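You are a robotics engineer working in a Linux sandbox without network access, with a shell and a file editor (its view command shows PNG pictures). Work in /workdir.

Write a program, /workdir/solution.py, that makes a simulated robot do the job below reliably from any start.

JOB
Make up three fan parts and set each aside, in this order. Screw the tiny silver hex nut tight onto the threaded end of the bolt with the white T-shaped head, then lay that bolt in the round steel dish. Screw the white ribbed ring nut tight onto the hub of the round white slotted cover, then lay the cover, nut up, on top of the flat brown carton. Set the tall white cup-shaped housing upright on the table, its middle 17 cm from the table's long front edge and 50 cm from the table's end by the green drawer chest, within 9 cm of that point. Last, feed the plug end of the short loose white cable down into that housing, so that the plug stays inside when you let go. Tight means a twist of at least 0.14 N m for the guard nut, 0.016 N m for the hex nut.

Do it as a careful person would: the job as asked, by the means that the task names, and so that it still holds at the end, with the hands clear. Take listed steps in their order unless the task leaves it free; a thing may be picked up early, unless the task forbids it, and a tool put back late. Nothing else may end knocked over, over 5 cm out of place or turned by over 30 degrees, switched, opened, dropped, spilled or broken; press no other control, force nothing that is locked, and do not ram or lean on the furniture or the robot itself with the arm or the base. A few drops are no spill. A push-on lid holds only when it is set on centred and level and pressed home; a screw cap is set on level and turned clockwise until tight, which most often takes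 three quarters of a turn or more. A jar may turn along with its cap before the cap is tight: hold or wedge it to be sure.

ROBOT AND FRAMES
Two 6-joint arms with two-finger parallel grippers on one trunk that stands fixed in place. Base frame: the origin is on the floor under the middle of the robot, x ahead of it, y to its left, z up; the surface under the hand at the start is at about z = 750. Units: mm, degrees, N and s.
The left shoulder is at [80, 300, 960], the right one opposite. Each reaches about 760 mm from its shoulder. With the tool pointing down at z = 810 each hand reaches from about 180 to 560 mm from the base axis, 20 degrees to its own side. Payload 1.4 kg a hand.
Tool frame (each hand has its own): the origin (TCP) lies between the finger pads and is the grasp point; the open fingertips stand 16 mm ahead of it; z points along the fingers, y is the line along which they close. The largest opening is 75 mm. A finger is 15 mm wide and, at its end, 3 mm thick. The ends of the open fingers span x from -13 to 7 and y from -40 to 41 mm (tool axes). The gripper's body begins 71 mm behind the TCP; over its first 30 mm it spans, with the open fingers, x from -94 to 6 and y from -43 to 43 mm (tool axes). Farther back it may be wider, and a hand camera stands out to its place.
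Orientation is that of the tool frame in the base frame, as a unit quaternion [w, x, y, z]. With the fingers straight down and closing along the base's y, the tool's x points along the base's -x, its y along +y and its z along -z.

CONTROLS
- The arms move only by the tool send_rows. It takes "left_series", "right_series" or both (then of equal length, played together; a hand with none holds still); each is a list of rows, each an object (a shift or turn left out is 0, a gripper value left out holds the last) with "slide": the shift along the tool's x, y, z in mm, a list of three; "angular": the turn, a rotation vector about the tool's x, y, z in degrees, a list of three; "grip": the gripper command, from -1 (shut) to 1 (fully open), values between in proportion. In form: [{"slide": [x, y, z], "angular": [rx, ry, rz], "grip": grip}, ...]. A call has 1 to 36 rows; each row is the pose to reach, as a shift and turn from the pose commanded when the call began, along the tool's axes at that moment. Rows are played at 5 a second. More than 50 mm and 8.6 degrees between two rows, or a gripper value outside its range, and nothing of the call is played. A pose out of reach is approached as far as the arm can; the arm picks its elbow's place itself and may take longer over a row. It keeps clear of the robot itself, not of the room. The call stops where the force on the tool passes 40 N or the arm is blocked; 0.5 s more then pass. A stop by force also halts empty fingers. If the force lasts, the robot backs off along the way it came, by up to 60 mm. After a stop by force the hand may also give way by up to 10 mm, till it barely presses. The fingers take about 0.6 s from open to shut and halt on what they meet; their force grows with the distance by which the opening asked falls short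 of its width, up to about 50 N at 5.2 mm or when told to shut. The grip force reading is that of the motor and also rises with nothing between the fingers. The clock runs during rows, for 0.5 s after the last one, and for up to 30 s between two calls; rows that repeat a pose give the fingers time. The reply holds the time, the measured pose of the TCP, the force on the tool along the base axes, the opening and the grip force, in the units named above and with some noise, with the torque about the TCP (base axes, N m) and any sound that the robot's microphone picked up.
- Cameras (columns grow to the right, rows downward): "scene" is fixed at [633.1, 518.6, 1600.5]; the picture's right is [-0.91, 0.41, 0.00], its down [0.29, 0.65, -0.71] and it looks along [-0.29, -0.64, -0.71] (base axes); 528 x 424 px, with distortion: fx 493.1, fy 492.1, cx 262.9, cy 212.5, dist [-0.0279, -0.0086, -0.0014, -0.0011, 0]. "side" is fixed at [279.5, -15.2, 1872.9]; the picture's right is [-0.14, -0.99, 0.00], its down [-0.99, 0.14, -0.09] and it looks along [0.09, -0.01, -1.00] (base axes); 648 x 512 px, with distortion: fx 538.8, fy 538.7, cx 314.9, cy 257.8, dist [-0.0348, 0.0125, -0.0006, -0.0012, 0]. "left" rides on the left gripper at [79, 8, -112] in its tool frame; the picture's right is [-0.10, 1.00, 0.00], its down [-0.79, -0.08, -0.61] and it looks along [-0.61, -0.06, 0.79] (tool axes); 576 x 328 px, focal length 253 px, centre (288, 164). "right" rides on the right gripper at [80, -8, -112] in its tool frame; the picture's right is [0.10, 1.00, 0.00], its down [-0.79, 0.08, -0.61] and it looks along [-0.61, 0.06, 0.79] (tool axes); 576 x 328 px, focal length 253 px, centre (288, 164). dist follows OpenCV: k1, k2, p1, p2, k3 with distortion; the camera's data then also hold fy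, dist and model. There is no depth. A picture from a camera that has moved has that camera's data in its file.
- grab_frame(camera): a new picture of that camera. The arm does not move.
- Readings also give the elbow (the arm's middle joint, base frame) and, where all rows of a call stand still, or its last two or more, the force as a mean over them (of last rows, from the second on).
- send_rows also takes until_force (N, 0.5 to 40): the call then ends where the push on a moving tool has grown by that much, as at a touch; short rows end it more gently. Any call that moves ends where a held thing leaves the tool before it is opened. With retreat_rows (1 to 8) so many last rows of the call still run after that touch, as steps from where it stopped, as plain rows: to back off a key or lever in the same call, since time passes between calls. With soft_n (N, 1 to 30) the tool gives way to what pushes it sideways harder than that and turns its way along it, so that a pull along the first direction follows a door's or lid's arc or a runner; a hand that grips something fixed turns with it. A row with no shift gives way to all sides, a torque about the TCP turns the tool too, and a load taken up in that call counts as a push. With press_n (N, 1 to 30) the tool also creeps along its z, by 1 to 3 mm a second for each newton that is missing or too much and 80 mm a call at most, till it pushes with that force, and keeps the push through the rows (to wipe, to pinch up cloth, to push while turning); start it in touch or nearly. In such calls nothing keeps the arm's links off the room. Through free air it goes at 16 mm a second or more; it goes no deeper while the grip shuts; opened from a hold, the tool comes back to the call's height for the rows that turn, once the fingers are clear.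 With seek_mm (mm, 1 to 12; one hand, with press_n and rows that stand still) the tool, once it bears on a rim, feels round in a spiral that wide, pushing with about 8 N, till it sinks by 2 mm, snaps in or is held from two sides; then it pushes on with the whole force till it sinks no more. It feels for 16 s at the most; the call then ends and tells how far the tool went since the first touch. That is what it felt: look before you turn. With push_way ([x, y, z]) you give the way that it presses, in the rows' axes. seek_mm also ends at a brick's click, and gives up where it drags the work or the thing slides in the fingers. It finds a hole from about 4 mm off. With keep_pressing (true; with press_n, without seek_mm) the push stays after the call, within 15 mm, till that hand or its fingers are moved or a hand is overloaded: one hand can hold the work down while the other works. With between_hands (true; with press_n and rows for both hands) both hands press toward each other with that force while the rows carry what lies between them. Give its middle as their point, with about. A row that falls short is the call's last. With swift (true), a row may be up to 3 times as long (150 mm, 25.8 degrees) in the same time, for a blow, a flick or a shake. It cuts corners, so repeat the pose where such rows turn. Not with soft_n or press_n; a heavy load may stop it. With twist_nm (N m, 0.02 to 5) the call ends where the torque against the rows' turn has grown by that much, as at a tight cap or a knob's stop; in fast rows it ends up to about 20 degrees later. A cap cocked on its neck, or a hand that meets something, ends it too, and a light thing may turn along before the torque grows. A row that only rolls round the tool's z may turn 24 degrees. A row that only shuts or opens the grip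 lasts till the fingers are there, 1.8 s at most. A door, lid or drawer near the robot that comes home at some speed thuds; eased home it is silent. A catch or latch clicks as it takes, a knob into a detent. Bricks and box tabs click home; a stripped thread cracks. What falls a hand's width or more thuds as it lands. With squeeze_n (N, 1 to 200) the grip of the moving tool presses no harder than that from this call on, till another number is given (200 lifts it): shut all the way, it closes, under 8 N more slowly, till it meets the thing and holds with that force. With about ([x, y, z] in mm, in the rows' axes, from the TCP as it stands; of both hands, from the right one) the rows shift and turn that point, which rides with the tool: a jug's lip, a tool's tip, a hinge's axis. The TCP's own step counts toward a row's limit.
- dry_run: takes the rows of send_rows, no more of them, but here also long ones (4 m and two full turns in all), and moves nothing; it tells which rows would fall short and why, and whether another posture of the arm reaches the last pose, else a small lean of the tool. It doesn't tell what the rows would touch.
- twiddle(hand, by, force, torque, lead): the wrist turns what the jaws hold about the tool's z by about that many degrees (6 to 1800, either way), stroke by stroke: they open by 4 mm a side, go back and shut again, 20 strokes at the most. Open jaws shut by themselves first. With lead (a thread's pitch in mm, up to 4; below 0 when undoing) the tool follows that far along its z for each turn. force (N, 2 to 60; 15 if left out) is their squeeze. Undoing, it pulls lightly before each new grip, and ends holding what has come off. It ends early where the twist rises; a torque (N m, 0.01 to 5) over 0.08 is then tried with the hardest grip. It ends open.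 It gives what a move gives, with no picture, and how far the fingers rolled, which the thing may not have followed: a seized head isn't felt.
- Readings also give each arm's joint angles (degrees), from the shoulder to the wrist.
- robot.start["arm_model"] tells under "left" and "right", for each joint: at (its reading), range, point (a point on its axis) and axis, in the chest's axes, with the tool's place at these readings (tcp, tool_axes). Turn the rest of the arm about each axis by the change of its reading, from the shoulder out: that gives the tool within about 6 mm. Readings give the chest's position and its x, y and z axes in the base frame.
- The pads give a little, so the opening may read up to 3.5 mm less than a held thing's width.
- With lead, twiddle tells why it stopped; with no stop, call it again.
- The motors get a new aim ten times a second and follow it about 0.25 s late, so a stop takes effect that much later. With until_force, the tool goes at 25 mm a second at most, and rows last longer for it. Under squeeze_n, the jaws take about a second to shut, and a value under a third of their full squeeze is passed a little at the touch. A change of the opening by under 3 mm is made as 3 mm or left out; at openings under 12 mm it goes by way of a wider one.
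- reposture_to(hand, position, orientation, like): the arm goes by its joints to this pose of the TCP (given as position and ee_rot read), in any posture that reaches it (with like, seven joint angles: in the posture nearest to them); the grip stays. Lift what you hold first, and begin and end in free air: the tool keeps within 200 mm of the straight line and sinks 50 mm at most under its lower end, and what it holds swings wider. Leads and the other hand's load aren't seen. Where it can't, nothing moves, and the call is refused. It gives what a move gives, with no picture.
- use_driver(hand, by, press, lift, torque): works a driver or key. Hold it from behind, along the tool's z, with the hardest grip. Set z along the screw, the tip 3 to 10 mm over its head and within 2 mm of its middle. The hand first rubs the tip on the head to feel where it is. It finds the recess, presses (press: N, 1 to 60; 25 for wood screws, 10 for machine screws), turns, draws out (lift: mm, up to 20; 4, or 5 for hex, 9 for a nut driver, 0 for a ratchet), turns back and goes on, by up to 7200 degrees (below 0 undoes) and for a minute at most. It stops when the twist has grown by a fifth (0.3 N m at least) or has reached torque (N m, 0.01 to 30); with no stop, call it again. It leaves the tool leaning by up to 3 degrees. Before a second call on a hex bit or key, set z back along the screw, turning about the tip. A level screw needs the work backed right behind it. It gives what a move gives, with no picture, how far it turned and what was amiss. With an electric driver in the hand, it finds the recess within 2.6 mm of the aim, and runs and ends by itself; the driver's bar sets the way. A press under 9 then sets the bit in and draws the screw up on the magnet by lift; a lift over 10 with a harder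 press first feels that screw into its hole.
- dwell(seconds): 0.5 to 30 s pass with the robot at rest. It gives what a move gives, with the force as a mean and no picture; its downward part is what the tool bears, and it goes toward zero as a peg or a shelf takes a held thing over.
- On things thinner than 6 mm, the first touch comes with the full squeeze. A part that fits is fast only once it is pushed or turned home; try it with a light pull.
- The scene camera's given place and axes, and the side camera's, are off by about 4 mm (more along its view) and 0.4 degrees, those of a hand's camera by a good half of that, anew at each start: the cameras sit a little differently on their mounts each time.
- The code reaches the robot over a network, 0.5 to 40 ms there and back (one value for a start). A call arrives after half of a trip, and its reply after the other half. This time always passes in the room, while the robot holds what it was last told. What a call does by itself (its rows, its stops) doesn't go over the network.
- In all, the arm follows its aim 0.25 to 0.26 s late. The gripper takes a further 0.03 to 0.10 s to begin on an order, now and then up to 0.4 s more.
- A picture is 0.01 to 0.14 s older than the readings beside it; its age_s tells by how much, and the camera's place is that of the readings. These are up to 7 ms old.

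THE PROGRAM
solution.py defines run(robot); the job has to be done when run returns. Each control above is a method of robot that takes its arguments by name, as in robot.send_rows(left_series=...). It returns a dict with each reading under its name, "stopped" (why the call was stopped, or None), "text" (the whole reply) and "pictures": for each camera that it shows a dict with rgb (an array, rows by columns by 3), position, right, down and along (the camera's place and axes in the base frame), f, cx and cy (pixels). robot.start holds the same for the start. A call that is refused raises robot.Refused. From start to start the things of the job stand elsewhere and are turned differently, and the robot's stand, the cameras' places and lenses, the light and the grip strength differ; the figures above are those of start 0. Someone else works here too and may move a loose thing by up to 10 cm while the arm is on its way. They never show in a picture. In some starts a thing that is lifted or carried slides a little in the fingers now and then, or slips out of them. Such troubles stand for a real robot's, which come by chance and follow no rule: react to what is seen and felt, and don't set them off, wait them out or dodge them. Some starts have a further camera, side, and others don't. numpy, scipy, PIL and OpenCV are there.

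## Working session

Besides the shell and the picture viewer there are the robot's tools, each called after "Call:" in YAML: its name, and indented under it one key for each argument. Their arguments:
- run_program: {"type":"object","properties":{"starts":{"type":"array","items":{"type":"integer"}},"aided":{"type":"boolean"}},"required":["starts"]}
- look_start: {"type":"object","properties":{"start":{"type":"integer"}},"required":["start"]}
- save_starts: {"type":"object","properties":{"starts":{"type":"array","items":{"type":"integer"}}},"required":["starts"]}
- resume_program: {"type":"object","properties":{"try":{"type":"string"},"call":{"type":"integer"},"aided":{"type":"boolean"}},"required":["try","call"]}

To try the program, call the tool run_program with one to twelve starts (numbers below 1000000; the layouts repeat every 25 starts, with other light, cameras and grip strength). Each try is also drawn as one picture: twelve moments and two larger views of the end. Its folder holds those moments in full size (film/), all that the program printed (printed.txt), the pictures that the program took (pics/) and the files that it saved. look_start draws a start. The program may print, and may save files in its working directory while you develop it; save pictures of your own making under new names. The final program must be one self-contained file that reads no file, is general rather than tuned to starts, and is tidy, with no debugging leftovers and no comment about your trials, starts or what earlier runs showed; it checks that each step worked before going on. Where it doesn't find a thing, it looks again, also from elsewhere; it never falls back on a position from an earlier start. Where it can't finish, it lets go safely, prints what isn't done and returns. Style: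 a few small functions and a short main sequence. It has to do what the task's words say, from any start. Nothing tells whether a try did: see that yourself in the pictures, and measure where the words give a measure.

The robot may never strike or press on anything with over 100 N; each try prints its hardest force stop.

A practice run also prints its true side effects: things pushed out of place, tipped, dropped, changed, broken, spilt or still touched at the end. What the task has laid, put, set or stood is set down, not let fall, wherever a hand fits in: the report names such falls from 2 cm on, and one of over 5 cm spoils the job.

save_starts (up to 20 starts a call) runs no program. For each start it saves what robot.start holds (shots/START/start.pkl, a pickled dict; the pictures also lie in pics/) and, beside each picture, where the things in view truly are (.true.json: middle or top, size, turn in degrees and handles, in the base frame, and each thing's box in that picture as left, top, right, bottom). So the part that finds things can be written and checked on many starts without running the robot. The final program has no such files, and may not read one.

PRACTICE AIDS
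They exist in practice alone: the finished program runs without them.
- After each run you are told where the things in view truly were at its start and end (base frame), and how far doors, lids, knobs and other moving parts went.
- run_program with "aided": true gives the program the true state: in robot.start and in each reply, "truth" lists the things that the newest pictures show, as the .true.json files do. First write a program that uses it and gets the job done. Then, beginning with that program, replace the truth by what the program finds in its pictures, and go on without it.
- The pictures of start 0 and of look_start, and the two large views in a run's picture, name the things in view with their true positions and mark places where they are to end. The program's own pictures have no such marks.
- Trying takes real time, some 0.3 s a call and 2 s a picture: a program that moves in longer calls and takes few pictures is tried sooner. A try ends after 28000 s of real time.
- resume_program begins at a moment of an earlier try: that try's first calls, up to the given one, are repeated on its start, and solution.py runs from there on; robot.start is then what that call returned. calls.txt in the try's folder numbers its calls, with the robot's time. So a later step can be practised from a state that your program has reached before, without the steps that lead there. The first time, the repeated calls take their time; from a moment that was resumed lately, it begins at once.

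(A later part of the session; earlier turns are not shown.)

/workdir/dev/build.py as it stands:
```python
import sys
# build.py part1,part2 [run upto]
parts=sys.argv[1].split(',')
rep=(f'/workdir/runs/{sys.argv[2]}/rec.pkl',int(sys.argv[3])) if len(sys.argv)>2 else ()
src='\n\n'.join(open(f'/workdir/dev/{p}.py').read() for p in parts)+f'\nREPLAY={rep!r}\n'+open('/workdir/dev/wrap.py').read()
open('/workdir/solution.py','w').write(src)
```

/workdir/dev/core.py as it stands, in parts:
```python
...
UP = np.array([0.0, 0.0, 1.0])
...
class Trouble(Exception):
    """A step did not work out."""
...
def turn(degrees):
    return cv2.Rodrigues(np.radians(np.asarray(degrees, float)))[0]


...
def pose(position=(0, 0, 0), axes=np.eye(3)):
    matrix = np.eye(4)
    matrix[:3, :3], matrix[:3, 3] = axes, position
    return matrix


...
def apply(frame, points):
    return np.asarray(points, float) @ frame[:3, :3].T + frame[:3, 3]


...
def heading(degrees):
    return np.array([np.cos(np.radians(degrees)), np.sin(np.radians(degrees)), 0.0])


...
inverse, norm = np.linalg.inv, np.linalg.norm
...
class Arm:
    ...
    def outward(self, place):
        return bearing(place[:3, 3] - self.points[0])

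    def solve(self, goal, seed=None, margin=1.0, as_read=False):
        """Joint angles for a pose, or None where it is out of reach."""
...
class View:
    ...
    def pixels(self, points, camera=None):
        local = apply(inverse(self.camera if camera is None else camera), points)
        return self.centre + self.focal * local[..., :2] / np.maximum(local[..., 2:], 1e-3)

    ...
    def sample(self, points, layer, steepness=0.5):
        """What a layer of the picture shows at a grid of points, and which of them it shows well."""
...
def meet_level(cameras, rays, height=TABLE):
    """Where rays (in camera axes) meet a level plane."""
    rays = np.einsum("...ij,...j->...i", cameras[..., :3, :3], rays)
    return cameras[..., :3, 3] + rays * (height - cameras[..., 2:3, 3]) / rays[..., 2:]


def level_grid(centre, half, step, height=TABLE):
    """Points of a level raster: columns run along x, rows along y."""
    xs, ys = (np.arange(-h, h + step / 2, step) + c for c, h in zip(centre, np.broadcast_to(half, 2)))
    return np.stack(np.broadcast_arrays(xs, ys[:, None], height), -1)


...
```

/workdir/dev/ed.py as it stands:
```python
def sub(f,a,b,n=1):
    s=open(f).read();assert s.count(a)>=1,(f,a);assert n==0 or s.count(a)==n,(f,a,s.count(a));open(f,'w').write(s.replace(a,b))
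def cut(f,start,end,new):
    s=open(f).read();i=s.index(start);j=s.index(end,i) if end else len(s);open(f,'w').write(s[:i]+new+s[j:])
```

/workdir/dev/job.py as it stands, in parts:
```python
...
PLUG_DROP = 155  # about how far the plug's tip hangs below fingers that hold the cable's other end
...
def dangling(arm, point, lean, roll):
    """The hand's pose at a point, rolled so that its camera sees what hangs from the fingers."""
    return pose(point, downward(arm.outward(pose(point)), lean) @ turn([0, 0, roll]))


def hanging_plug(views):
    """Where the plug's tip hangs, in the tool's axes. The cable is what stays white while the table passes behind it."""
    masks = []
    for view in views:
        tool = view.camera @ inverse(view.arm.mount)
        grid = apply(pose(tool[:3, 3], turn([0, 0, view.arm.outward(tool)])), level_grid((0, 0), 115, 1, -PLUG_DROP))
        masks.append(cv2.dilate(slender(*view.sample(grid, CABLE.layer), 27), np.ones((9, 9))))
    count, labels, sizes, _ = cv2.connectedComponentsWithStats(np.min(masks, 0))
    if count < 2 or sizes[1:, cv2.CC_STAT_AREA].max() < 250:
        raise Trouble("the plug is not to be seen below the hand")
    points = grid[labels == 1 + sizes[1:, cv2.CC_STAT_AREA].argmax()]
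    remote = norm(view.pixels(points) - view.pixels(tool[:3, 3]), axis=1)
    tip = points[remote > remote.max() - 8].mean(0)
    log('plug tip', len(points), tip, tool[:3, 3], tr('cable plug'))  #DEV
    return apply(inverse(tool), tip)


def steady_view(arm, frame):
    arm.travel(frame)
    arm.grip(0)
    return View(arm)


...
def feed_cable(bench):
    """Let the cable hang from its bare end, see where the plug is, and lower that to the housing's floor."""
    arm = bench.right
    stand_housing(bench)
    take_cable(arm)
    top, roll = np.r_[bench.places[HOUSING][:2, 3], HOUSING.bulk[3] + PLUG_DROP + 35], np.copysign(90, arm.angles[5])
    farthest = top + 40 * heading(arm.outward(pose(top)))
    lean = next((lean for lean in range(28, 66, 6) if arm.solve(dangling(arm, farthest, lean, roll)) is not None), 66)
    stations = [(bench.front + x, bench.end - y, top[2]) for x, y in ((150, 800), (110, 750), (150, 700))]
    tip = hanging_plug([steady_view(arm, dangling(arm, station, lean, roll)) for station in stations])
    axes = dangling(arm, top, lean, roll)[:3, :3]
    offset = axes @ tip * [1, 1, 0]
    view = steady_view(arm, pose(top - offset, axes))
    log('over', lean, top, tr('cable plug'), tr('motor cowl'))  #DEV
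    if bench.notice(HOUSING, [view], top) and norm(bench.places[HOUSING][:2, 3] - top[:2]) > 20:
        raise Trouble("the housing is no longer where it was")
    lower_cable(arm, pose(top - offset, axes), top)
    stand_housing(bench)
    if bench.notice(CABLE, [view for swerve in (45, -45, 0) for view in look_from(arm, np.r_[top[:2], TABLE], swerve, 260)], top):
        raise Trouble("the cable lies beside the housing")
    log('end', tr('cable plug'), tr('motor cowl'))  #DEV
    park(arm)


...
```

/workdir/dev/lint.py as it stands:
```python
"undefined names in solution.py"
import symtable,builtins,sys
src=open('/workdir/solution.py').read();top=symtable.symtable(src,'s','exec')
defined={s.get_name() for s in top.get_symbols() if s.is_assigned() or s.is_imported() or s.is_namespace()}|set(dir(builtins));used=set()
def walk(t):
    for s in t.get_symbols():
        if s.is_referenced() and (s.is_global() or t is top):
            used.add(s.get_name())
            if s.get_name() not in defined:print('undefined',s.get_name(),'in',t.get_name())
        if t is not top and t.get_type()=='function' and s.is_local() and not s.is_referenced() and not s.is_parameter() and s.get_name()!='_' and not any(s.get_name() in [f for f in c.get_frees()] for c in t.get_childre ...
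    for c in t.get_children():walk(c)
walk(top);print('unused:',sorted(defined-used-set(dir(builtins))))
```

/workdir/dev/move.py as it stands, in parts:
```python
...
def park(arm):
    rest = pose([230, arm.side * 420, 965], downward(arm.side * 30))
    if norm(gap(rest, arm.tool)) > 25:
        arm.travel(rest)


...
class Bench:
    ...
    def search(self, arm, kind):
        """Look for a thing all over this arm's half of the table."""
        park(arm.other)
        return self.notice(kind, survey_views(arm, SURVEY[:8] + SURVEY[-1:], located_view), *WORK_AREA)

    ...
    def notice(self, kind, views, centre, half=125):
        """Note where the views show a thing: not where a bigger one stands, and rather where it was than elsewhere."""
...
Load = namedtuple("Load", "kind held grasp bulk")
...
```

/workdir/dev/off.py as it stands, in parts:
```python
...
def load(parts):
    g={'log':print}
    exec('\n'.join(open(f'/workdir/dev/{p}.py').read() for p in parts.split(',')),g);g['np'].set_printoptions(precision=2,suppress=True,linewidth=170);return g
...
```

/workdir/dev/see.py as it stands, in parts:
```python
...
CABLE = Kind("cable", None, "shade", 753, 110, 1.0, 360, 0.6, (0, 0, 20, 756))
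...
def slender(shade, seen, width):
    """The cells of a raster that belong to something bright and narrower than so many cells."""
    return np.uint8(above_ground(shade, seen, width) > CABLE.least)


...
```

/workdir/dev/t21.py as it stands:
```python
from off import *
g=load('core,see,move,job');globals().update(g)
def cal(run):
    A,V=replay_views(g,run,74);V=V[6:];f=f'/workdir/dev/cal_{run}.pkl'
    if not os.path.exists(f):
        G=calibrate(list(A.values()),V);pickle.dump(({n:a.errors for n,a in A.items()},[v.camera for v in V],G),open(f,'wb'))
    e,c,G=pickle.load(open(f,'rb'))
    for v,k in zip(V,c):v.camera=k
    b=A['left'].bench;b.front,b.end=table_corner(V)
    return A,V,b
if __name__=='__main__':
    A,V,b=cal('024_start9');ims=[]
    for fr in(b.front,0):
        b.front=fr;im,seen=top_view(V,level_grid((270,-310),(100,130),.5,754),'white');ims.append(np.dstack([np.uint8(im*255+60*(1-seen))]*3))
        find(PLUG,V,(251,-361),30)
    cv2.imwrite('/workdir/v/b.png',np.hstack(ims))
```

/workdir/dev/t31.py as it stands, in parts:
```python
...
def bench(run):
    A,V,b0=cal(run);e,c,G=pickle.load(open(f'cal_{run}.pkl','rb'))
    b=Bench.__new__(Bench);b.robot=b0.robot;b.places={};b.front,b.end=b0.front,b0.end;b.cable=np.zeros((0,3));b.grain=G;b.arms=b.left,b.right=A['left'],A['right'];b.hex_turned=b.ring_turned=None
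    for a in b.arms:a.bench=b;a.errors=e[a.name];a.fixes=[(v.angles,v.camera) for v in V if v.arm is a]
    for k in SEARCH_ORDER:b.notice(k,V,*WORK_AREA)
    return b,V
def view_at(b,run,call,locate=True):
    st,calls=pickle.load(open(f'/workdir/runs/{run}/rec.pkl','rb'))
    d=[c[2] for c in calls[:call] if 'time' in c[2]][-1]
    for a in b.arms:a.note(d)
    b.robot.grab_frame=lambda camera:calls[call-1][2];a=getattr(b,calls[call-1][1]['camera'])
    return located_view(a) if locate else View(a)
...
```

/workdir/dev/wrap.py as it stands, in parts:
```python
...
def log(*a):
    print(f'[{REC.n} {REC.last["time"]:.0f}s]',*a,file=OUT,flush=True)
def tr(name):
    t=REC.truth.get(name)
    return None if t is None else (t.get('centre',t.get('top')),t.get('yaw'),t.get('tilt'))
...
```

View /workdir/v/a.png

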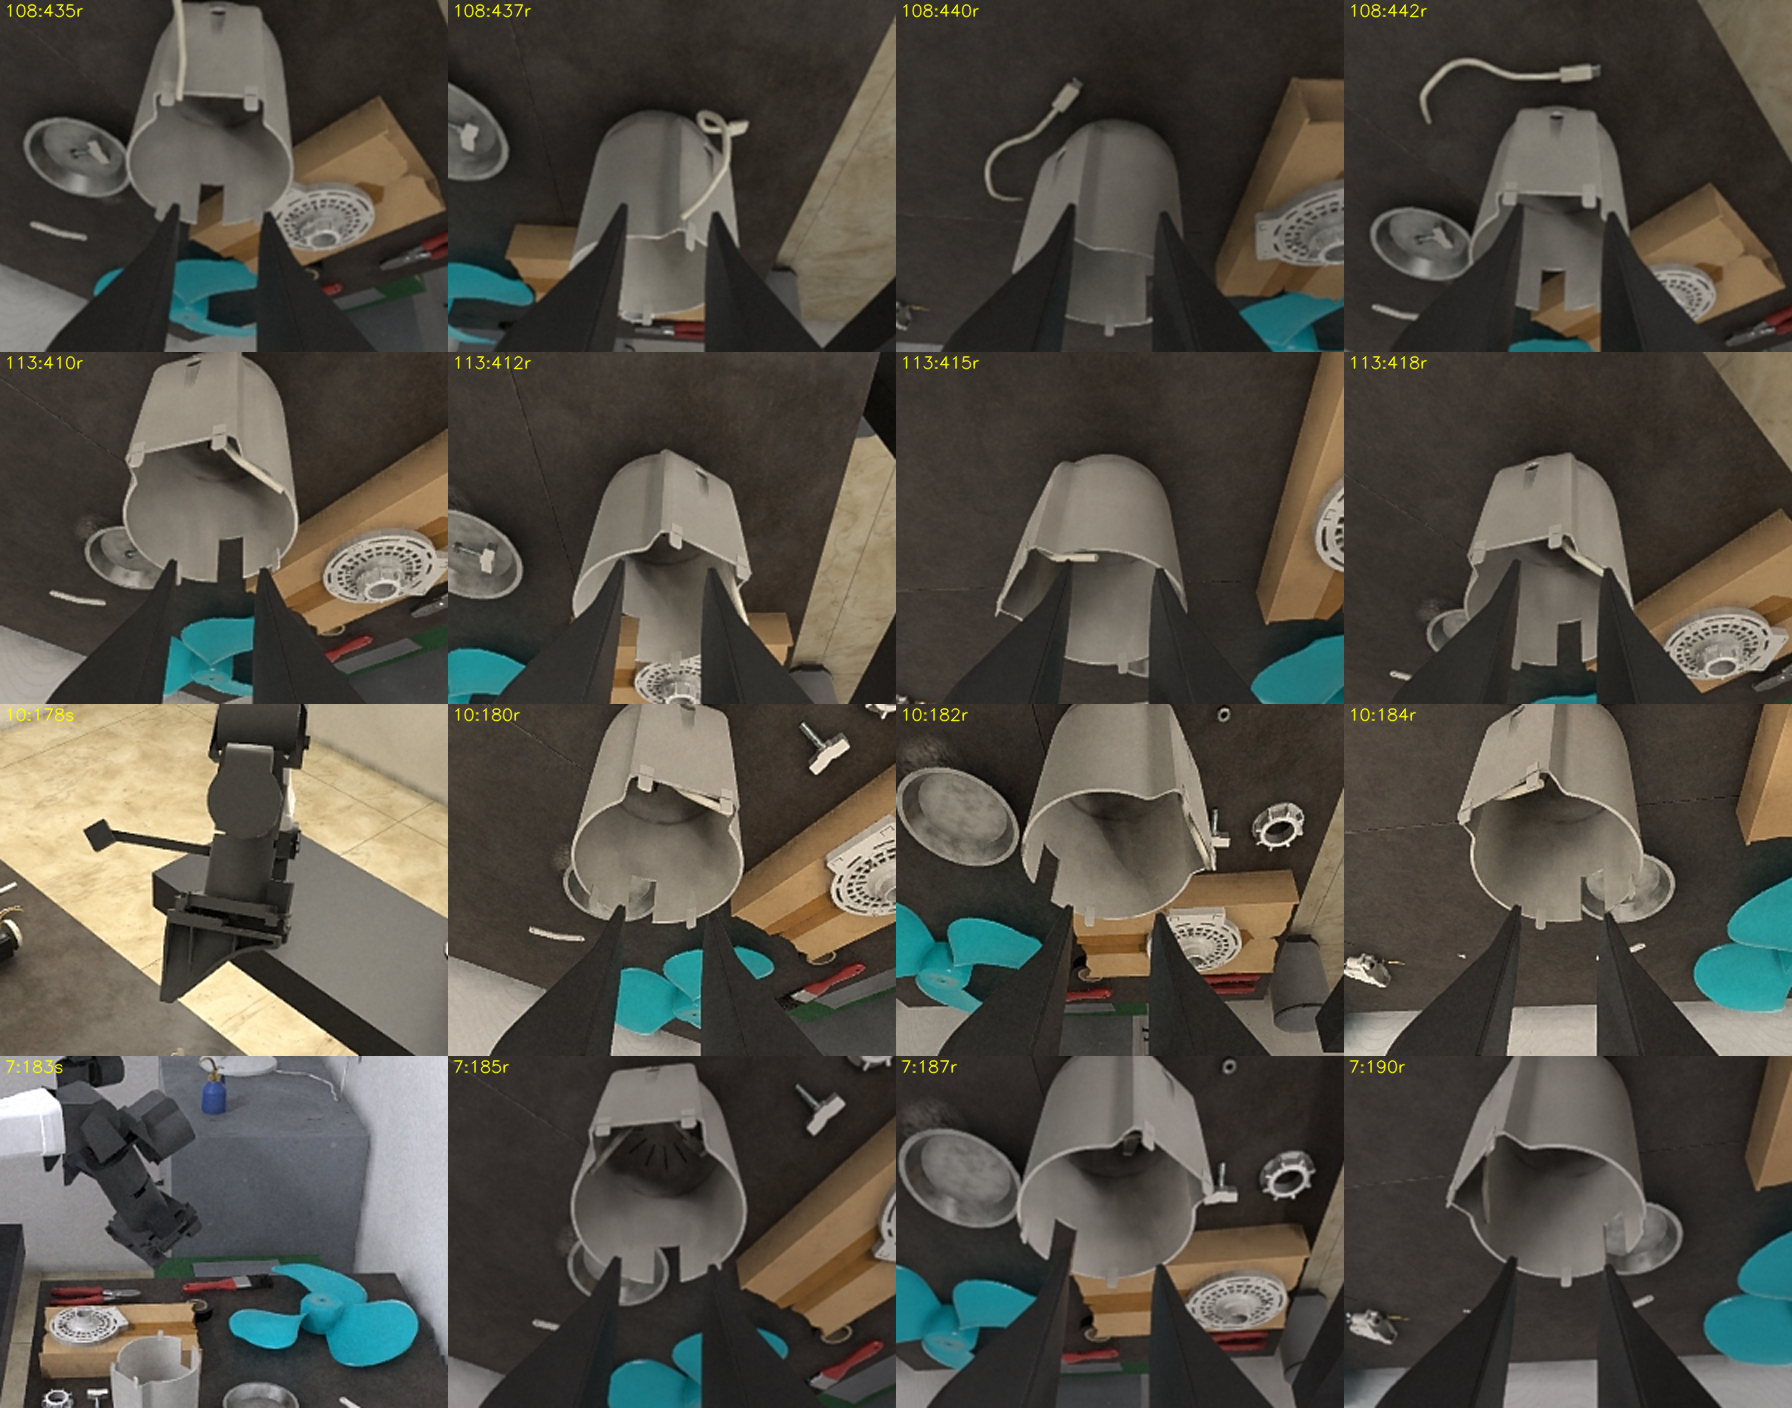

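```bash
cd /workdir/dev; cat > e_3.py <<'EOF'
from ed import *
cut('job.py','def hanging_plug(views):','def steady_view','''def below_hand(arm, frame):
    """About where the plug's tip hangs: the stiff cable leaves the fingers sideways and then bends down."""
    return frame[:3, 3] - 50 * (frame @ arm.load.held)[:3, 0] * [1, 1, 0] + 8 * heading(arm.outward(frame)) - PLUG_DROP * UP


def against(arm, backdrop, height, lean, roll):
    """The hand's pose at which its camera sees the plug in front of this point of the table."""
    frame = dangling(arm, np.r_[backdrop, height], lean, roll)
    camera = (frame @ arm.mount)[:3, 3]
    behind = meet_level(pose(camera), below_hand(arm, frame) - camera)
    return dangling(arm, np.r_[2 * backdrop - behind[:2], height], lean, roll)


def hanging_plug(arm, views):
    """Where the plug's tip hangs, in the tool's axes. The cable is what stays white while the table passes behind it."""
    masks = []
    for view in views:
        tool = view.camera @ inverse(arm.mount)
        grid = apply(pose(below_hand(arm, tool), turn([0, 0, arm.outward(tool)])), level_grid((0, 0), 45, 1, 0))
        masks.append(cv2.dilate(slender(*view.sample(grid, CABLE.layer), 27), np.ones((9, 9))))
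    count, labels, sizes, _ = cv2.connectedComponentsWithStats(np.uint8(np.median(masks, 0)))
    if count < 2 or sizes[1:, cv2.CC_STAT_AREA].max() < 150:
        raise Trouble("the plug is not to be seen below the hand")
    points = grid[labels == 1 + sizes[1:, cv2.CC_STAT_AREA].argmax()]
    remote = norm(view.pixels(points) - view.pixels(tool[:3, 3]), axis=1)
    tip = points[remote > remote.max() - 8].mean(0)
    log('plug tip', len(points), tip, tip - below_hand(arm, tool), tool[:3, 3], tr('cable plug'))  #DEV
    return apply(inverse(tool), tip)


''')
cut('job.py','    stations = [(bench.front + x, bench.end - y, top[2])','    axes = dangling(arm, top','''    backdrops = np.array([bench.front, bench.end]) + [(150, -790), (110, -740), (160, -690)]
    tip = hanging_plug(arm, [steady_view(arm, against(arm, backdrop, top[2], lean, roll)) for backdrop in backdrops])
''')
cut('job.py','    if bench.notice(CABLE, [view for swerve','    log(\'end\'','''    if bench.search(arm, CABLE):
        raise Trouble("the cable lies beside the housing")
''')
sub('job.py',"""    log('end', tr('cable plug'), tr('motor cowl'))  #DEV
    park(arm)
""","""    log('end', tr('cable plug'), tr('motor cowl'))  #DEV
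""")
EOF
python3 e_3.py; python3 lint.py 2>&1 | tail -3
cat > t35.py <<'EOF'
from t31 import *
g['tr']=lambda n:None
for run,calls,sign in(('028_start108',(420,423,426),1),('028_start113',(394,397,400),-1),('028_start116',(410,413,416),-1)):
    g['log']=lambda *a:None
    b,V=bench(run);g['log']=print
    arm=b.right;arm.load=Load(CABLE,np.diag([sign,-sign,-1,1.]),None,np.zeros((1,4)))
    vs=[view_at(b,run,c,False) for c in calls]
    hanging_plug(arm,vs)
    for roll in(90,-90):
      for lean in(28,46,58):
        print(b.front,roll,lean,[(f[:2,3].round(),arm.solve(f) is not None) for f in(against(arm,p,1102,lean,roll) for p in np.array([b.front,b.end])+[(150,-790),(110,-740),(160,-690)])])
EOF
python3 t35.py
```

```text
unused local along in centre_line
unused local k in call
unused: ['layout', 'os', 'time', 'zlib']
plug tip 816 [ 414.65 -116.96  945.96] [-1.29 -0.24  0.  ] [ 425.59 -166.43 1100.96] None
275.0 90 28 [(array([ 343., -108.]), True), (array([281., -73.]), True), (array([321., -32.]), True)]
275.0 90 46 [(array([ 314., -101.]), True), (array([251., -71.]), True), (array([291., -33.]), True)]
275.0 90 58 [(array([292., -93.]), True), (array([228., -67.]), True), (array([268., -30.]), True)]
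275.0 -90 28 [(array([ 397., -406.]), True), (array([ 382., -358.]), True), (array([ 445., -308.]), True)]
275.0 -90 46 [(array([ 370., -417.]), True), (array([ 358., -374.]), True), (array([ 422., -325.]), True)]
275.0 -90 58 [(array([ 352., -428.]), True), (array([ 342., -387.]), True), (array([ 407., -340.]), True)]
plug tip 1243 [ 395.03 -308.4   946.7 ] [-1.35 -6.19 -0.  ] [ 381.69 -253.82 1101.7 ] None
233.0 90 28 [(array([ 319., -361.]), True), (array([ 283., -321.]), True), (array([ 338., -279.]), True)]
233.0 90 46 [(array([ 292., -355.]), True), (array([ 255., -319.]), True), (array([ 309., -282.]), True)]
233.0 90 58 [(array([ 272., -350.]), True), (array([ 234., -317.]), True), (array([ 289., -283.]), True)]
233.0 -90 28 [(array([ 337., -310.]), True), (array([ 292., -267.]), True), (array([ 339., -225.]), True)]
233.0 -90 46 [(array([ 309., -308.]), True), (array([ 265., -270.]), True), (array([ 312., -232.]), True)]
233.0 -90 58 [(array([ 290., -307.]), True), (array([ 245., -273.]), True), (array([ 293., -237.]), True)]
plug tip 1235 [ 416.22 -115.31  951.7 ] [-14.74  -5.04  -0.  ] [ 440.51 -160.03 1106.7 ] None
291.0 90 28 [(array([ 383., -288.]), True), (array([ 349., -246.]), True), (array([ 403., -200.]), True)]
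291.0 90 46 [(array([ 355., -289.]), True), (array([ 321., -252.]), True), (array([ 375., -208.]), True)]
291.0 90 58 [(array([ 334., -289.]), True), (array([ 301., -255.]), True), (array([ 356., -213.]), True)]
291.0 -90 28 [(array([ 389., -231.]), True), (array([ 346., -189.]), True), (array([ 395., -144.]), True)]
291.0 -90 46 [(array([ 362., -236.]), True), (array([ 320., -199.]), True), (array([ 370., -155.]), True)]
291.0 -90 58 [(array([ 343., -241.]), True), (array([ 302., -206.]), True), (array([ 353., -164.]), True)]
```

```bash
cd /workdir/dev; python3 build.py core,see,move,job; python3 -c "import ast;ast.parse(open('/workdir/solution.py').read())"
```

```text
(no output)
```

Call:
run_program:
  starts: [101,122,111,117,120,124]
  aided: true

```text
start 101: the program ran to its end; ended at 956 s after 452 calls; force stops 0; side effects: none; picture: runs/029_start101/film.png
truly, at the start (base frame, mm): wing bolt middle [310.0, 91.0, 755.0], turned 0.0 degrees; steel screw dish top [570.0, 50.0, 751.0], turned -90.0 degrees; front cover middle [359.0, -120.0, 765.0], turned -180.0 degrees; flat carton middle [350.0, 240.0, 775.0], turned 0.0 degrees; motor cowl middle [546.0, -172.0, 831.0], turned -150.0 degrees; table's front leaf top [310.0, 20.0, 750.0], turned -90.0 degrees; cable plug middle [337.0, -399.0, 753.0], turned 43.0 degrees; white cable middle [401.0, -324.0, 752.0]; insulating tape middle [490.0, 360.0, 759.0], turned -90.0 degrees; pliers middle [301.0, 412.0, 758.0], turned 0.0 degrees; crank wheel middle [309.0, -482.0, 785.0], turned to 0.0 degrees (shut 0.0, open 360.0); fan motor middle [313.0, -523.0, 789.0], turned -90.0 degrees; paint brush middle [560.0, 455.0, 757.0], turned 7.0 degrees; swing knob middle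 [617.0, -439.0, 758.0], turned -113.0 degrees; red motor lead middle [288.0, -556.0, 758.0]; white motor lead middle [280.0, -554.0, 762.0]
truly, at the end (base frame, mm): wing bolt middle [561.0, 53.0, 758.0], turned 63.0 degrees; steel screw dish top [570.0, 50.0, 751.0], turned -90.0 degrees; front cover middle [338.0, 240.0, 813.0], turned 152.0 degrees; flat carton middle [350.0, 240.0, 775.0], turned 0.0 degrees; motor cowl middle [360.0, -2.0, 831.0], turned -117.0 degrees; table's front leaf top [310.0, 20.0, 750.0], turned -90.0 degrees; cable plug middle [359.0, -5.0, 771.0], turned -150.0 degrees; crank wheel middle [309.0, -482.0, 785.0], turned to 0.0 degrees (shut 0.0, open 360.0); pliers middle [301.0, 412.0, 758.0], turned 0.0 degrees; fan motor middle [313.0, -523.0, 789.0], turned -90.0 degrees; white motor lead middle [280.0, -554.0, 762.0]; yellow motor lead middle [278.0, -553.0, 758.0]; guard nut middle [342.0, 238.0, 827.0], turned -102.0 degrees; red motor lead middle [288.0, -556.0, 758.0]; blue motor lead middle [280.0, -559.0, 754.0]; motor shaft middle [350.0, -634.0, 789.0], turned to -0.1 degrees (shut 0.0, open 360.0)
truly, parts that move: crank wheel turns from 0 (shut) to 360 (open) degrees: 0 at the start, 0 to 0 on the way, 0 at the end; motor shaft turns from 0 (shut) to 360 (open) degrees: -0.1 at the start, -0.1 to -0.1 on the way, -0.1 at the end
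The job is done.

start 122: the program ran to its end; ended at 977 s after 501 calls; force stops 0; side effects: none; picture: runs/029_start122/film.png
truly, at the start (base frame, mm): wing bolt middle [310.0, 41.0, 755.0], turned 0.0 degrees; steel screw dish top [570.0, 0.0, 751.0], turned -90.0 degrees; front cover middle [280.0, -222.0, 765.0], turned 93.0 degrees; flat carton middle [350.0, 190.0, 775.0], turned 0.0 degrees; motor cowl middle [546.0, -222.0, 831.0], turned -150.0 degrees; table's front leaf top [310.0, -30.0, 750.0], turned -90.0 degrees; cable plug middle [295.0, -436.0, 753.0], turned 129.0 degrees; insulating tape middle [490.0, 310.0, 759.0], turned -90.0 degrees; pliers middle [301.0, 362.0, 758.0], turned 0.0 degrees; white cable middle [225.0, -367.0, 752.0]; paint brush middle [560.0, 405.0, 757.0], turned 7.0 degrees; crank wheel middle [309.0, -532.0, 785.0], turned to 0.0 degrees (shut 0.0, open 360.0); hex nut middle [310.0, -70.0, 753.0], turned -90.0 degrees; guard nut middle [390.0, -50.0, 757.0], turned -90.0 degrees; fan motor middle [313.0, -573.0, 789.0], turned -90.0 degrees; swing knob middle [617.0, -489.0, 758.0], turned -113.0 degrees
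truly, at the end (base frame, mm): wing bolt middle [563.0, 4.0, 758.0], turned 61.0 degrees; steel screw dish top [570.0, 0.0, 751.0], turned -90.0 degrees; front cover middle [289.0, 188.0, 814.0], turned 1.0 degrees; flat carton middle [350.0, 190.0, 775.0], turned 0.0 degrees; motor cowl middle [361.0, -60.0, 831.0], turned -117.0 degrees; table's front leaf top [310.0, -30.0, 750.0], turned -90.0 degrees; cable plug middle [366.0, -66.0, 772.0], turned -152.0 degrees; crank wheel middle [309.0, -532.0, 785.0], turned to 0.0 degrees (shut 0.0, open 360.0); pliers middle [301.0, 362.0, 758.0], turned 0.0 degrees; fan motor middle [313.0, -573.0, 789.0], turned -90.0 degrees; white motor lead middle [280.0, -604.0, 762.0]; guard nut middle [284.0, 188.0, 827.0], turned -144.0 degrees; yellow motor lead middle [278.0, -603.0, 758.0]; red motor lead middle [288.0, -606.0, 758.0]; blue motor lead middle [280.0, -609.0, 754.0]; motor shaft middle [350.0, -684.0, 789.0], turned to -0.1 degrees (shut 0.0, open 360.0)
truly, parts that move: crank wheel turns from 0 (shut) to 360 (open) degrees: 0 at the start, 0 to 0 on the way, 0 at the end; motor shaft turns from 0 (shut) to 360 (open) degrees: -0.1 at the start, -0.1 to -0.1 on the way, -0.1 at the end
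The job is done.

start 111: the program ran to its end; ended at 879 s after 398 calls; force stops 0; side effects: none; picture: runs/029_start111/film.png
truly, at the start (base frame, mm): wing bolt middle [360.0, 91.0, 755.0], turned 0.0 degrees; steel screw dish top [678.0, -16.0, 751.0], turned 4.0 degrees; front cover middle [388.0, -142.0, 765.0], turned -70.0 degrees; flat carton middle [400.0, 240.0, 775.0], turned 0.0 degrees; motor cowl middle [596.0, -172.0, 831.0], turned -150.0 degrees; table's front leaf top [360.0, 20.0, 750.0], turned -90.0 degrees; cable plug middle [430.0, -287.0, 753.0], turned 72.0 degrees; pliers middle [351.0, 412.0, 758.0], turned 0.0 degrees; white cable middle [488.0, -212.0, 752.0]; insulating tape middle [540.0, 360.0, 759.0], turned -90.0 degrees; crank wheel middle [359.0, -482.0, 785.0], turned to 0.0 degrees (shut 0.0, open 360.0); fan motor middle [363.0, -523.0, 789.0], turned -90.0 degrees; yellow motor lead middle [328.0, -553.0, 758.0]; paint brush middle [610.0, 455.0, 757.0], turned 7.0 degrees; hex nut middle [360.0, -20.0, 753.0], turned -90.0 degrees; guard nut middle [440.0, 0.0, 757.0], turned -90.0 degrees
truly, at the end (base frame, mm): wing bolt middle [674.0, -9.0, 757.0], turned 103.0 degrees; steel screw dish top [677.0, -16.0, 751.0], turned 4.0 degrees; front cover middle [388.0, -142.0, 765.0], turned -70.0 degrees; flat carton middle [400.0, 240.0, 775.0], turned 0.0 degrees; motor cowl middle [596.0, -172.0, 831.0], turned -150.0 degrees; table's front leaf top [360.0, 20.0, 750.0], turned -90.0 degrees; cable plug middle [430.0, -287.0, 753.0], turned 72.0 degrees; crank wheel middle [359.0, -482.0, 785.0], turned to 0.0 degrees (shut 0.0, open 360.0); pliers middle [351.0, 412.0, 758.0],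 turned 0.0 degrees; white motor lead middle [330.0, -554.0, 762.0]; fan motor middle [363.0, -523.0, 789.0], turned -90.0 degrees; yellow motor lead middle [328.0, -553.0, 758.0]; blue motor lead middle [330.0, -559.0, 754.0]; insulating tape middle [540.0, 360.0, 759.0], turned -90.0 degrees; white cable middle [488.0, -212.0, 752.0]; paint brush middle [610.0, 455.0, 757.0], turned 7.0 degrees
truly, parts that move: crank wheel turns from 0 (shut) to 360 (open) degrees: 0 at the start, 0 to 0 on the way, 0 at the end; motor shaft turns from 0 (shut) to 360 (open) degrees: -0.1 at the start, -0.1 to -0.1 on the way, -0.1 at the end
lay_bolt_in_dish: the bolt is not to be seen in the dish
lay_bolt_in_dish: no arm can move the bolt there
lay_bolt_in_dish: no arm can move the bolt there
lay_bolt_in_dish: no arm can move the bolt there
Not done: lay the bolt in the dish; screw the ring nut onto the cover; lay the cover on the carton; stand the housing at its place; feed the plug into the housing

start 117: the program ran to its end; ended at 984 s after 479 calls; force stops 0; side effects: fan motor was pushed out of place; picture: runs/029_start117/film.png
truly, at the start (base frame, mm): wing bolt middle [310.0, 91.0, 755.0], turned 0.0 degrees; steel screw dish top [570.0, 50.0, 751.0], turned -90.0 degrees; front cover middle [289.0, -118.0, 765.0], turned 180.0 degrees; flat carton middle [350.0, 240.0, 775.0], turned 0.0 degrees; motor cowl middle [546.0, -172.0, 831.0], turned -150.0 degrees; table's front leaf top [310.0, 20.0, 750.0], turned -90.0 degrees; cable plug middle [380.0, -348.0, 753.0], turned -133.0 degrees; insulating tape middle [490.0, 360.0, 759.0], turned -90.0 degrees; white cable middle [322.0, -428.0, 752.0]; pliers middle [301.0,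 412.0, 758.0], turned 0.0 degrees; crank wheel middle [309.0, -482.0, 785.0], turned to 0.0 degrees (shut 0.0, open 360.0); fan motor middle [313.0, -523.0, 789.0], turned -90.0 degrees; paint brush middle [560.0, 455.0, 757.0], turned 7.0 degrees; swing knob middle [617.0, -439.0, 758.0], turned -113.0 degrees; hex nut middle [310.0, -20.0, 753.0], turned -90.0 degrees; black wire middle [608.0, -504.0, 753.0]
truly, at the end (base frame, mm): wing bolt middle [561.0, 53.0, 758.0], turned 61.0 degrees; steel screw dish top [570.0, 50.0, 751.0], turned -90.0 degrees; front cover middle [335.0, 240.0, 813.0], turned 162.0 degrees; flat carton middle [350.0, 240.0, 775.0], turned 0.0 degrees; motor cowl middle [359.0, -12.0, 831.0], turned -125.0 degrees; table's front leaf top [310.0, 20.0, 750.0], turned -90.0 degrees; cable plug middle [358.0, 11.0, 772.0], turned 17.0 degrees; crank wheel middle [350.0, -460.0, 785.0], turned to 128.3 degrees (shut 0.0, open 360.0); white motor lead middle [279.0, -495.0, 761.0]; yellow motor lead middle [278.0, -498.0, 759.0]; red motor lead middle [284.0, -502.0, 758.0]; blue motor lead middle [276.0, -503.0, 754.0]; fan motor middle [325.0, -495.0, 789.0], turned -132.0 degrees; pliers middle [301.0, 412.0, 758.0], turned 0.0 degrees; motor shaft middle [278.0, -602.0, 789.0], turned to -0.4 degrees (shut 0.0, open 360.0); guard nut middle [339.0, 239.0, 826.0], turned -92.0 degrees
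truly, parts that move: crank wheel turns from 0 (shut) to 360 (open) degrees: 0 at the start, 0 to 128.3 on the way, 128.3 at the end; motor shaft turns from 0 (shut) to 360 (open) degrees: -0.1 at the start, -0.4 to -0.1 on the way, -0.4 at the end
feed_cable: the fingers missed the cable
The job is done.

start 120: the program ran to its end; ended at 976 s after 453 calls; force stops 0; side effects: none; picture: runs/029_start120/film.png
truly, at the start (base frame, mm): wing bolt middle [360.0, 141.0, 755.0], turned 0.0 degrees; steel screw dish top [620.0, 100.0, 751.0], turned -90.0 degrees; front cover middle [407.0, -111.0, 765.0], turned 83.0 degrees; flat carton middle [400.0, 290.0, 775.0], turned 0.0 degrees; motor cowl middle [596.0, -122.0, 831.0], turned -150.0 degrees; table's front leaf top [360.0, 70.0, 750.0], turned -90.0 degrees; cable plug middle [342.0, -291.0, 753.0], turned 32.0 degrees; white cable middle [419.0, -229.0, 752.0]; crank wheel middle [359.0, -432.0, 785.0], turned to 0.0 degrees (shut 0.0, open 360.0); fan motor middle [363.0, -473.0, 789.0], turned -90.0 degrees; pliers middle [351.0, 462.0, 758.0], turned 0.0 degrees; insulating tape middle [540.0, 410.0, 759.0], turned -90.0 degrees; white motor lead middle [330.0, -504.0, 762.0]; red motor lead middle [338.0, -506.0, 758.0]; yellow motor lead middle [328.0, -503.0, 758.0]; blue motor lead middle [330.0, -509.0, 754.0]
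truly, at the end (base frame, mm): wing bolt middle [615.0, 102.0, 757.0], turned 73.0 degrees; steel screw dish top [620.0, 100.0, 751.0], turned -90.0 degrees; front cover middle [397.0, 291.0, 814.0], turned 37.0 degrees; flat carton middle [400.0, 290.0, 775.0], turned 0.0 degrees; motor cowl middle [414.0, 49.0, 831.0], turned -131.0 degrees; table's front leaf top [360.0, 70.0, 750.0], turned -90.0 degrees; cable plug middle [418.0, 75.0, 774.0], turned 37.0 degrees; crank wheel middle [359.0, -432.0, 785.0], turned to 0.0 degrees (shut 0.0, open 360.0); pliers middle [351.0, 462.0, 758.0], turned 0.0 degrees; white motor lead middle [330.0, -504.0, 762.0]; yellow motor lead middle [328.0, -503.0, 758.0]; fan motor middle [363.0, -473.0, 789.0], turned -90.0 degrees; guard nut middle [393.0, 288.0, 827.0], turned -109.0 degrees; red motor lead middle [338.0, -506.0, 758.0]; blue motor lead middle [330.0, -509.0, 754.0]; motor shaft middle [400.0, -584.0, 789.0], turned to -0.1 degrees (shut 0.0, open 360.0)
truly, parts that move: crank wheel turns from 0 (shut) to 360 (open) degrees: 0 at the start, 0 to 0 on the way, 0 at the end; motor shaft turns from 0 (shut) to 360 (open) degrees: -0.1 at the start, -0.1 to -0.1 on the way, -0.1 at the end
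The job is done.

start 124: the program ran to its end; ended at 1003 s after 469 calls; force stops 0; side effects: none; picture: runs/029_start124/film.png
truly, at the start (base frame, mm): wing bolt middle [360.0, 91.0, 755.0], turned 0.0 degrees; steel screw dish top [620.0, 50.0, 751.0], turned -90.0 degrees; front cover middle [315.0, -144.0, 765.0], turned 21.0 degrees; flat carton middle [400.0, 240.0, 775.0], turned 0.0 degrees; motor cowl middle [596.0, -172.0, 831.0], turned -150.0 degrees; table's front leaf top [360.0, 20.0, 750.0], turned -90.0 degrees; cable plug middle [396.0, -305.0, 753.0], turned 159.0 degrees; white cable middle [301.0, -281.0, 752.0]; pliers middle [351.0, 412.0, 758.0], turned 0.0 degrees; insulating tape middle [540.0, 360.0, 759.0], turned -90.0 degrees; crank wheel middle [359.0, -482.0, 785.0], turned to 0.0 degrees (shut 0.0, open 360.0); fan motor middle [363.0, -523.0, 789.0], turned -90.0 degrees; white motor lead middle [330.0, -554.0, 762.0]; yellow motor lead middle [328.0, -553.0, 758.0]; red motor lead middle [338.0, -556.0, 758.0]; paint brush middle [610.0, 455.0, 757.0], turned 7.0 degrees
truly, at the end (base frame, mm): wing bolt middle [615.0, 52.0, 758.0], turned 68.0 degrees; steel screw dish top [620.0, 50.0, 751.0], turned -90.0 degrees; front cover middle [395.0, 242.0, 814.0], turned 30.0 degrees; flat carton middle [400.0, 240.0, 775.0], turned 0.0 degrees; motor cowl middle [410.0, -5.0, 831.0], turned -124.0 degrees; table's front leaf top [360.0, 20.0, 750.0], turned -90.0 degrees; cable plug middle [417.0, -13.0, 771.0], turned -156.0 degrees; crank wheel middle [359.0, -482.0, 785.0], turned to 0.0 degrees (shut 0.0, open 360.0); pliers middle [351.0, 412.0, 758.0], turned 0.0 degrees; white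 motor lead middle [330.0, -554.0, 762.0]; yellow motor lead middle [328.0, -553.0, 758.0]; fan motor middle [363.0, -523.0, 789.0], turned -90.0 degrees; red motor lead middle [338.0, -556.0, 758.0]; blue motor lead middle [330.0, -559.0, 754.0]; guard nut middle [390.0, 239.0, 827.0], turned -137.0 degrees; motor shaft middle [400.0, -634.0, 789.0], turned to -0.1 degrees (shut 0.0, open 360.0)
truly, parts that move: crank wheel turns from 0 (shut) to 360 (open) degrees: 0 at the start, 0 to 0 on the way, 0 at the end; motor shaft turns from 0 (shut) to 360 (open) degrees: -0.1 at the start, -0.1 to -0.1 on the way, -0.1 at the end
The job is done.
```

```bash
cd /workdir/dev; grep -h contrast ../runs/02[5-9]*/out.txt | tr '\n' ' '; echo; grep -n -A14 "set down bolt" ../runs/029_start111/out.txt | cut -c1-200 | head -40; echo; sed -n '/set down housing/,$p' ../runs/029_start117/out.txt | cut -c1-200; python3 pics.py 029_start111:240-262 029_start117:380-440 zoom=0.75 cols=4 g=0.8
```

```text
[252 606s] contrast 1.0112063121795654 [253 601s] contrast 1.2561426544189458 [246 575s] contrast 1.1451344871520996 [249 567s] contrast 2.2917973995208736 [244 566s] contrast 1.081676959991455 [244 572s] contrast 1.1544931983947757 [257 588s] contrast 1.189477252960205 [286 674s] contrast 0.0 [315 736s] contrast 0.0 [350 800s] contrast 0.0 [385 868s] contrast 0.0 [246 570s] contrast 1.2101469612121578 [245 573s] contrast 1.2528572082519531 [255 566s] contrast 1.2472206115722653 [253 602s] contrast 1.0663743591308599 
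69:[245 588s] set down bolt [ 0.18  3.56 -2.59  1.    0.19  0.29] [-0.7  0.4  3.6]
70-[251 603s] located 76 [ 1.94  0.02  0.44  0.17 -0.1   0.06]
71-[251 603s] bolt [284.86 -60.94 761.  ] 301.5 0.94
72-[255 613s] landed [-0.54 -1.27  2.07]
73-[256 615s] holding bolt 31.9
74-[259 621s] not located
75-[259 621s] dish [666.84 -21.54 768.  ] 0 0.69
76:[261 625s] set down bolt [ 0.42 -4.2   0.9  -0.41  0.25 -0.18] [-3.9 -1.6  1.3]
77-[266 633s] located 76 [-4.06 -2.51 -1.8  -0.25  0.09 -0.16]
78-[266 633s] dish [661.17 -21.85 768.  ] 0 0.33
79-[268 637s] located 323 [ 0.43  2.6  -1.05  0.02  0.05  0.03]
80-[270 642s] located 220 [ 0.77 -0.3   0.91 -0.04  0.19 -0.17]
81-[272 645s] located 197 [-0.54 -0.57  0.07 -0.02 -0.   -0.05]
82-[274 649s] located 379 [-0.07  0.16 -0.1  -0.07  0.01  0.21]
83-[276 653s] located 257 [-0.26  0.35  0.41  0.    0.03  0.07]
84-[278 657s] located 291 [-0.3  -0.6  -0.7  -0.06 -0.07 -0.29]
85-[280 662s] located 275 [-0.15  1.41 -0.33  0.05 -0.02  0.12]
86-[282 666s] located 276 [ 1.08  0.54  0.34 -0.03  0.19 -0.18]
87-[284 670s] located 204 [-1.3   0.1  -0.66 -0.01 -0.06 -0.03]
88-[285 674s] dish [661.75 -21.35 768.  ] 0 0.64
89-[286 674s] contrast 0.0
90-[287 674s] TROUBLE lay_bolt_in_dish the bolt is not to be seen in the dish

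[392 821s] set down housing [ 2.03  1.23  0.05 -0.48 -0.64 -0.28] [0.9 1.4 5. ]
[398 828s] located 228 [ 0.73  1.43 -0.93 -0.02 -0.06  0.22]
[398 828s] housing [363.76 -12.92 898.  ] 227.0 0.54
[401 831s] located 217 [ 0.7   0.64  0.7  -0.14  0.1   0.13]
[401 831s] housing [364.35 -12.27 898.  ] 228.5 0.55
[404 836s] located 365 [1.63 0.6  0.76 0.03 0.09 0.09]
[404 836s] line 41 [ 387.33 -338.5   753.  ] [ 260.81 -476.05  753.  ] 12.7 [5.87 6.03]
[409 840s] located 119 [ 0.52  2.25  1.43 -0.02  0.01  0.07]
[409 840s] cable there [-2 -1  0  1  2]
[413 851s] landed [ -2.81  11.   -16.26]
[416 860s] landed [ -3.55   7.88 -12.8 ]
[419 868s] landed [-5.03  3.45 -9.18]
[420 870s] holding cable 0.0
[420 870s] TROUBLE feed_cable the fingers missed the cable
[428 884s] located 245 [ 0.17  0.46 -0.54 -0.09 -0.06 -0.14]
[428 884s] housing [363.62 -12.7  898.  ] 241.5 0.57
[431 888s] located 364 [ 1.81 -0.13  1.27  0.14  0.13  0.17]
[431 888s] line 42 [ 395.24 -335.67  753.  ] [ 250.06 -454.95  753.  ] 11.7 [5.9  6.13]
[436 892s] located 112 [0.99 1.26 1.09 0.1  0.04 0.11]
[436 892s] cable there [-2 -1  0  1  2]
[439 900s] landed [-1.52  0.74 -1.39]
[440 902s] holding cable 2.3
[450 916s] plug tip 982 [ 370.65 -317.46  942.76] [-0.04  2.29  0.  ] [ 352.08 -366.79 1097.76] ([370.0, -319.0, 956.0], -108.0, 92)
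[453 920s] over 28 [ 363.62  -12.7  1102.  ] ([361.0, -19.0, 954.0], -51.0, 92) ([359.0, -12.0, 831.0], -125.0, 0)
[453 920s] housing [361.88 -14.5  898.  ] 233.0 0.58
[455 930s] low [373.14 -24.32 887.77] 2.3 ([357.0, 15.0, 772.0], 38.0, 46)
[460 940s] located 219 [ 0.4   1.4  -0.74 -0.15 -0.04  0.04]
[460 940s] housing [364.02 -12.98 898.  ] 243.0 0.47
[462 944s] located 331 [0.73 0.2  0.01 0.01 0.06 0.08]
[464 949s] located 339 [-0.15  1.15  1.   -0.05 -0.06 -0.24]
[466 953s] located 265 [ 0.08 -0.91 -0.25  0.    0.03  0.  ]
[468 958s] located 339 [ 0.14 -0.06  0.2   0.02 -0.05  0.2 ]
[470 962s] located 411 [-0.84 -0.01 -0.16 -0.03 -0.    0.09]
[472 966s] located 365 [-0.61 -0.46 -0.07 -0.01 -0.03 -0.13]
[474 972s] located 361 [-0.52  1.78 -0.01  0.02 -0.05  0.06]
[476 976s] located 323 [ 1.39  0.85  0.38  0.05  0.01 -0.1 ]
[478 980s] located 334 [-0.8   0.99 -0.66 -0.03 -0.01  0.01]
[479 984s] end ([358.0, 11.0, 772.0], 17.0, 44) ([359.0, -12.0, 831.0], -125.0, 0)
```

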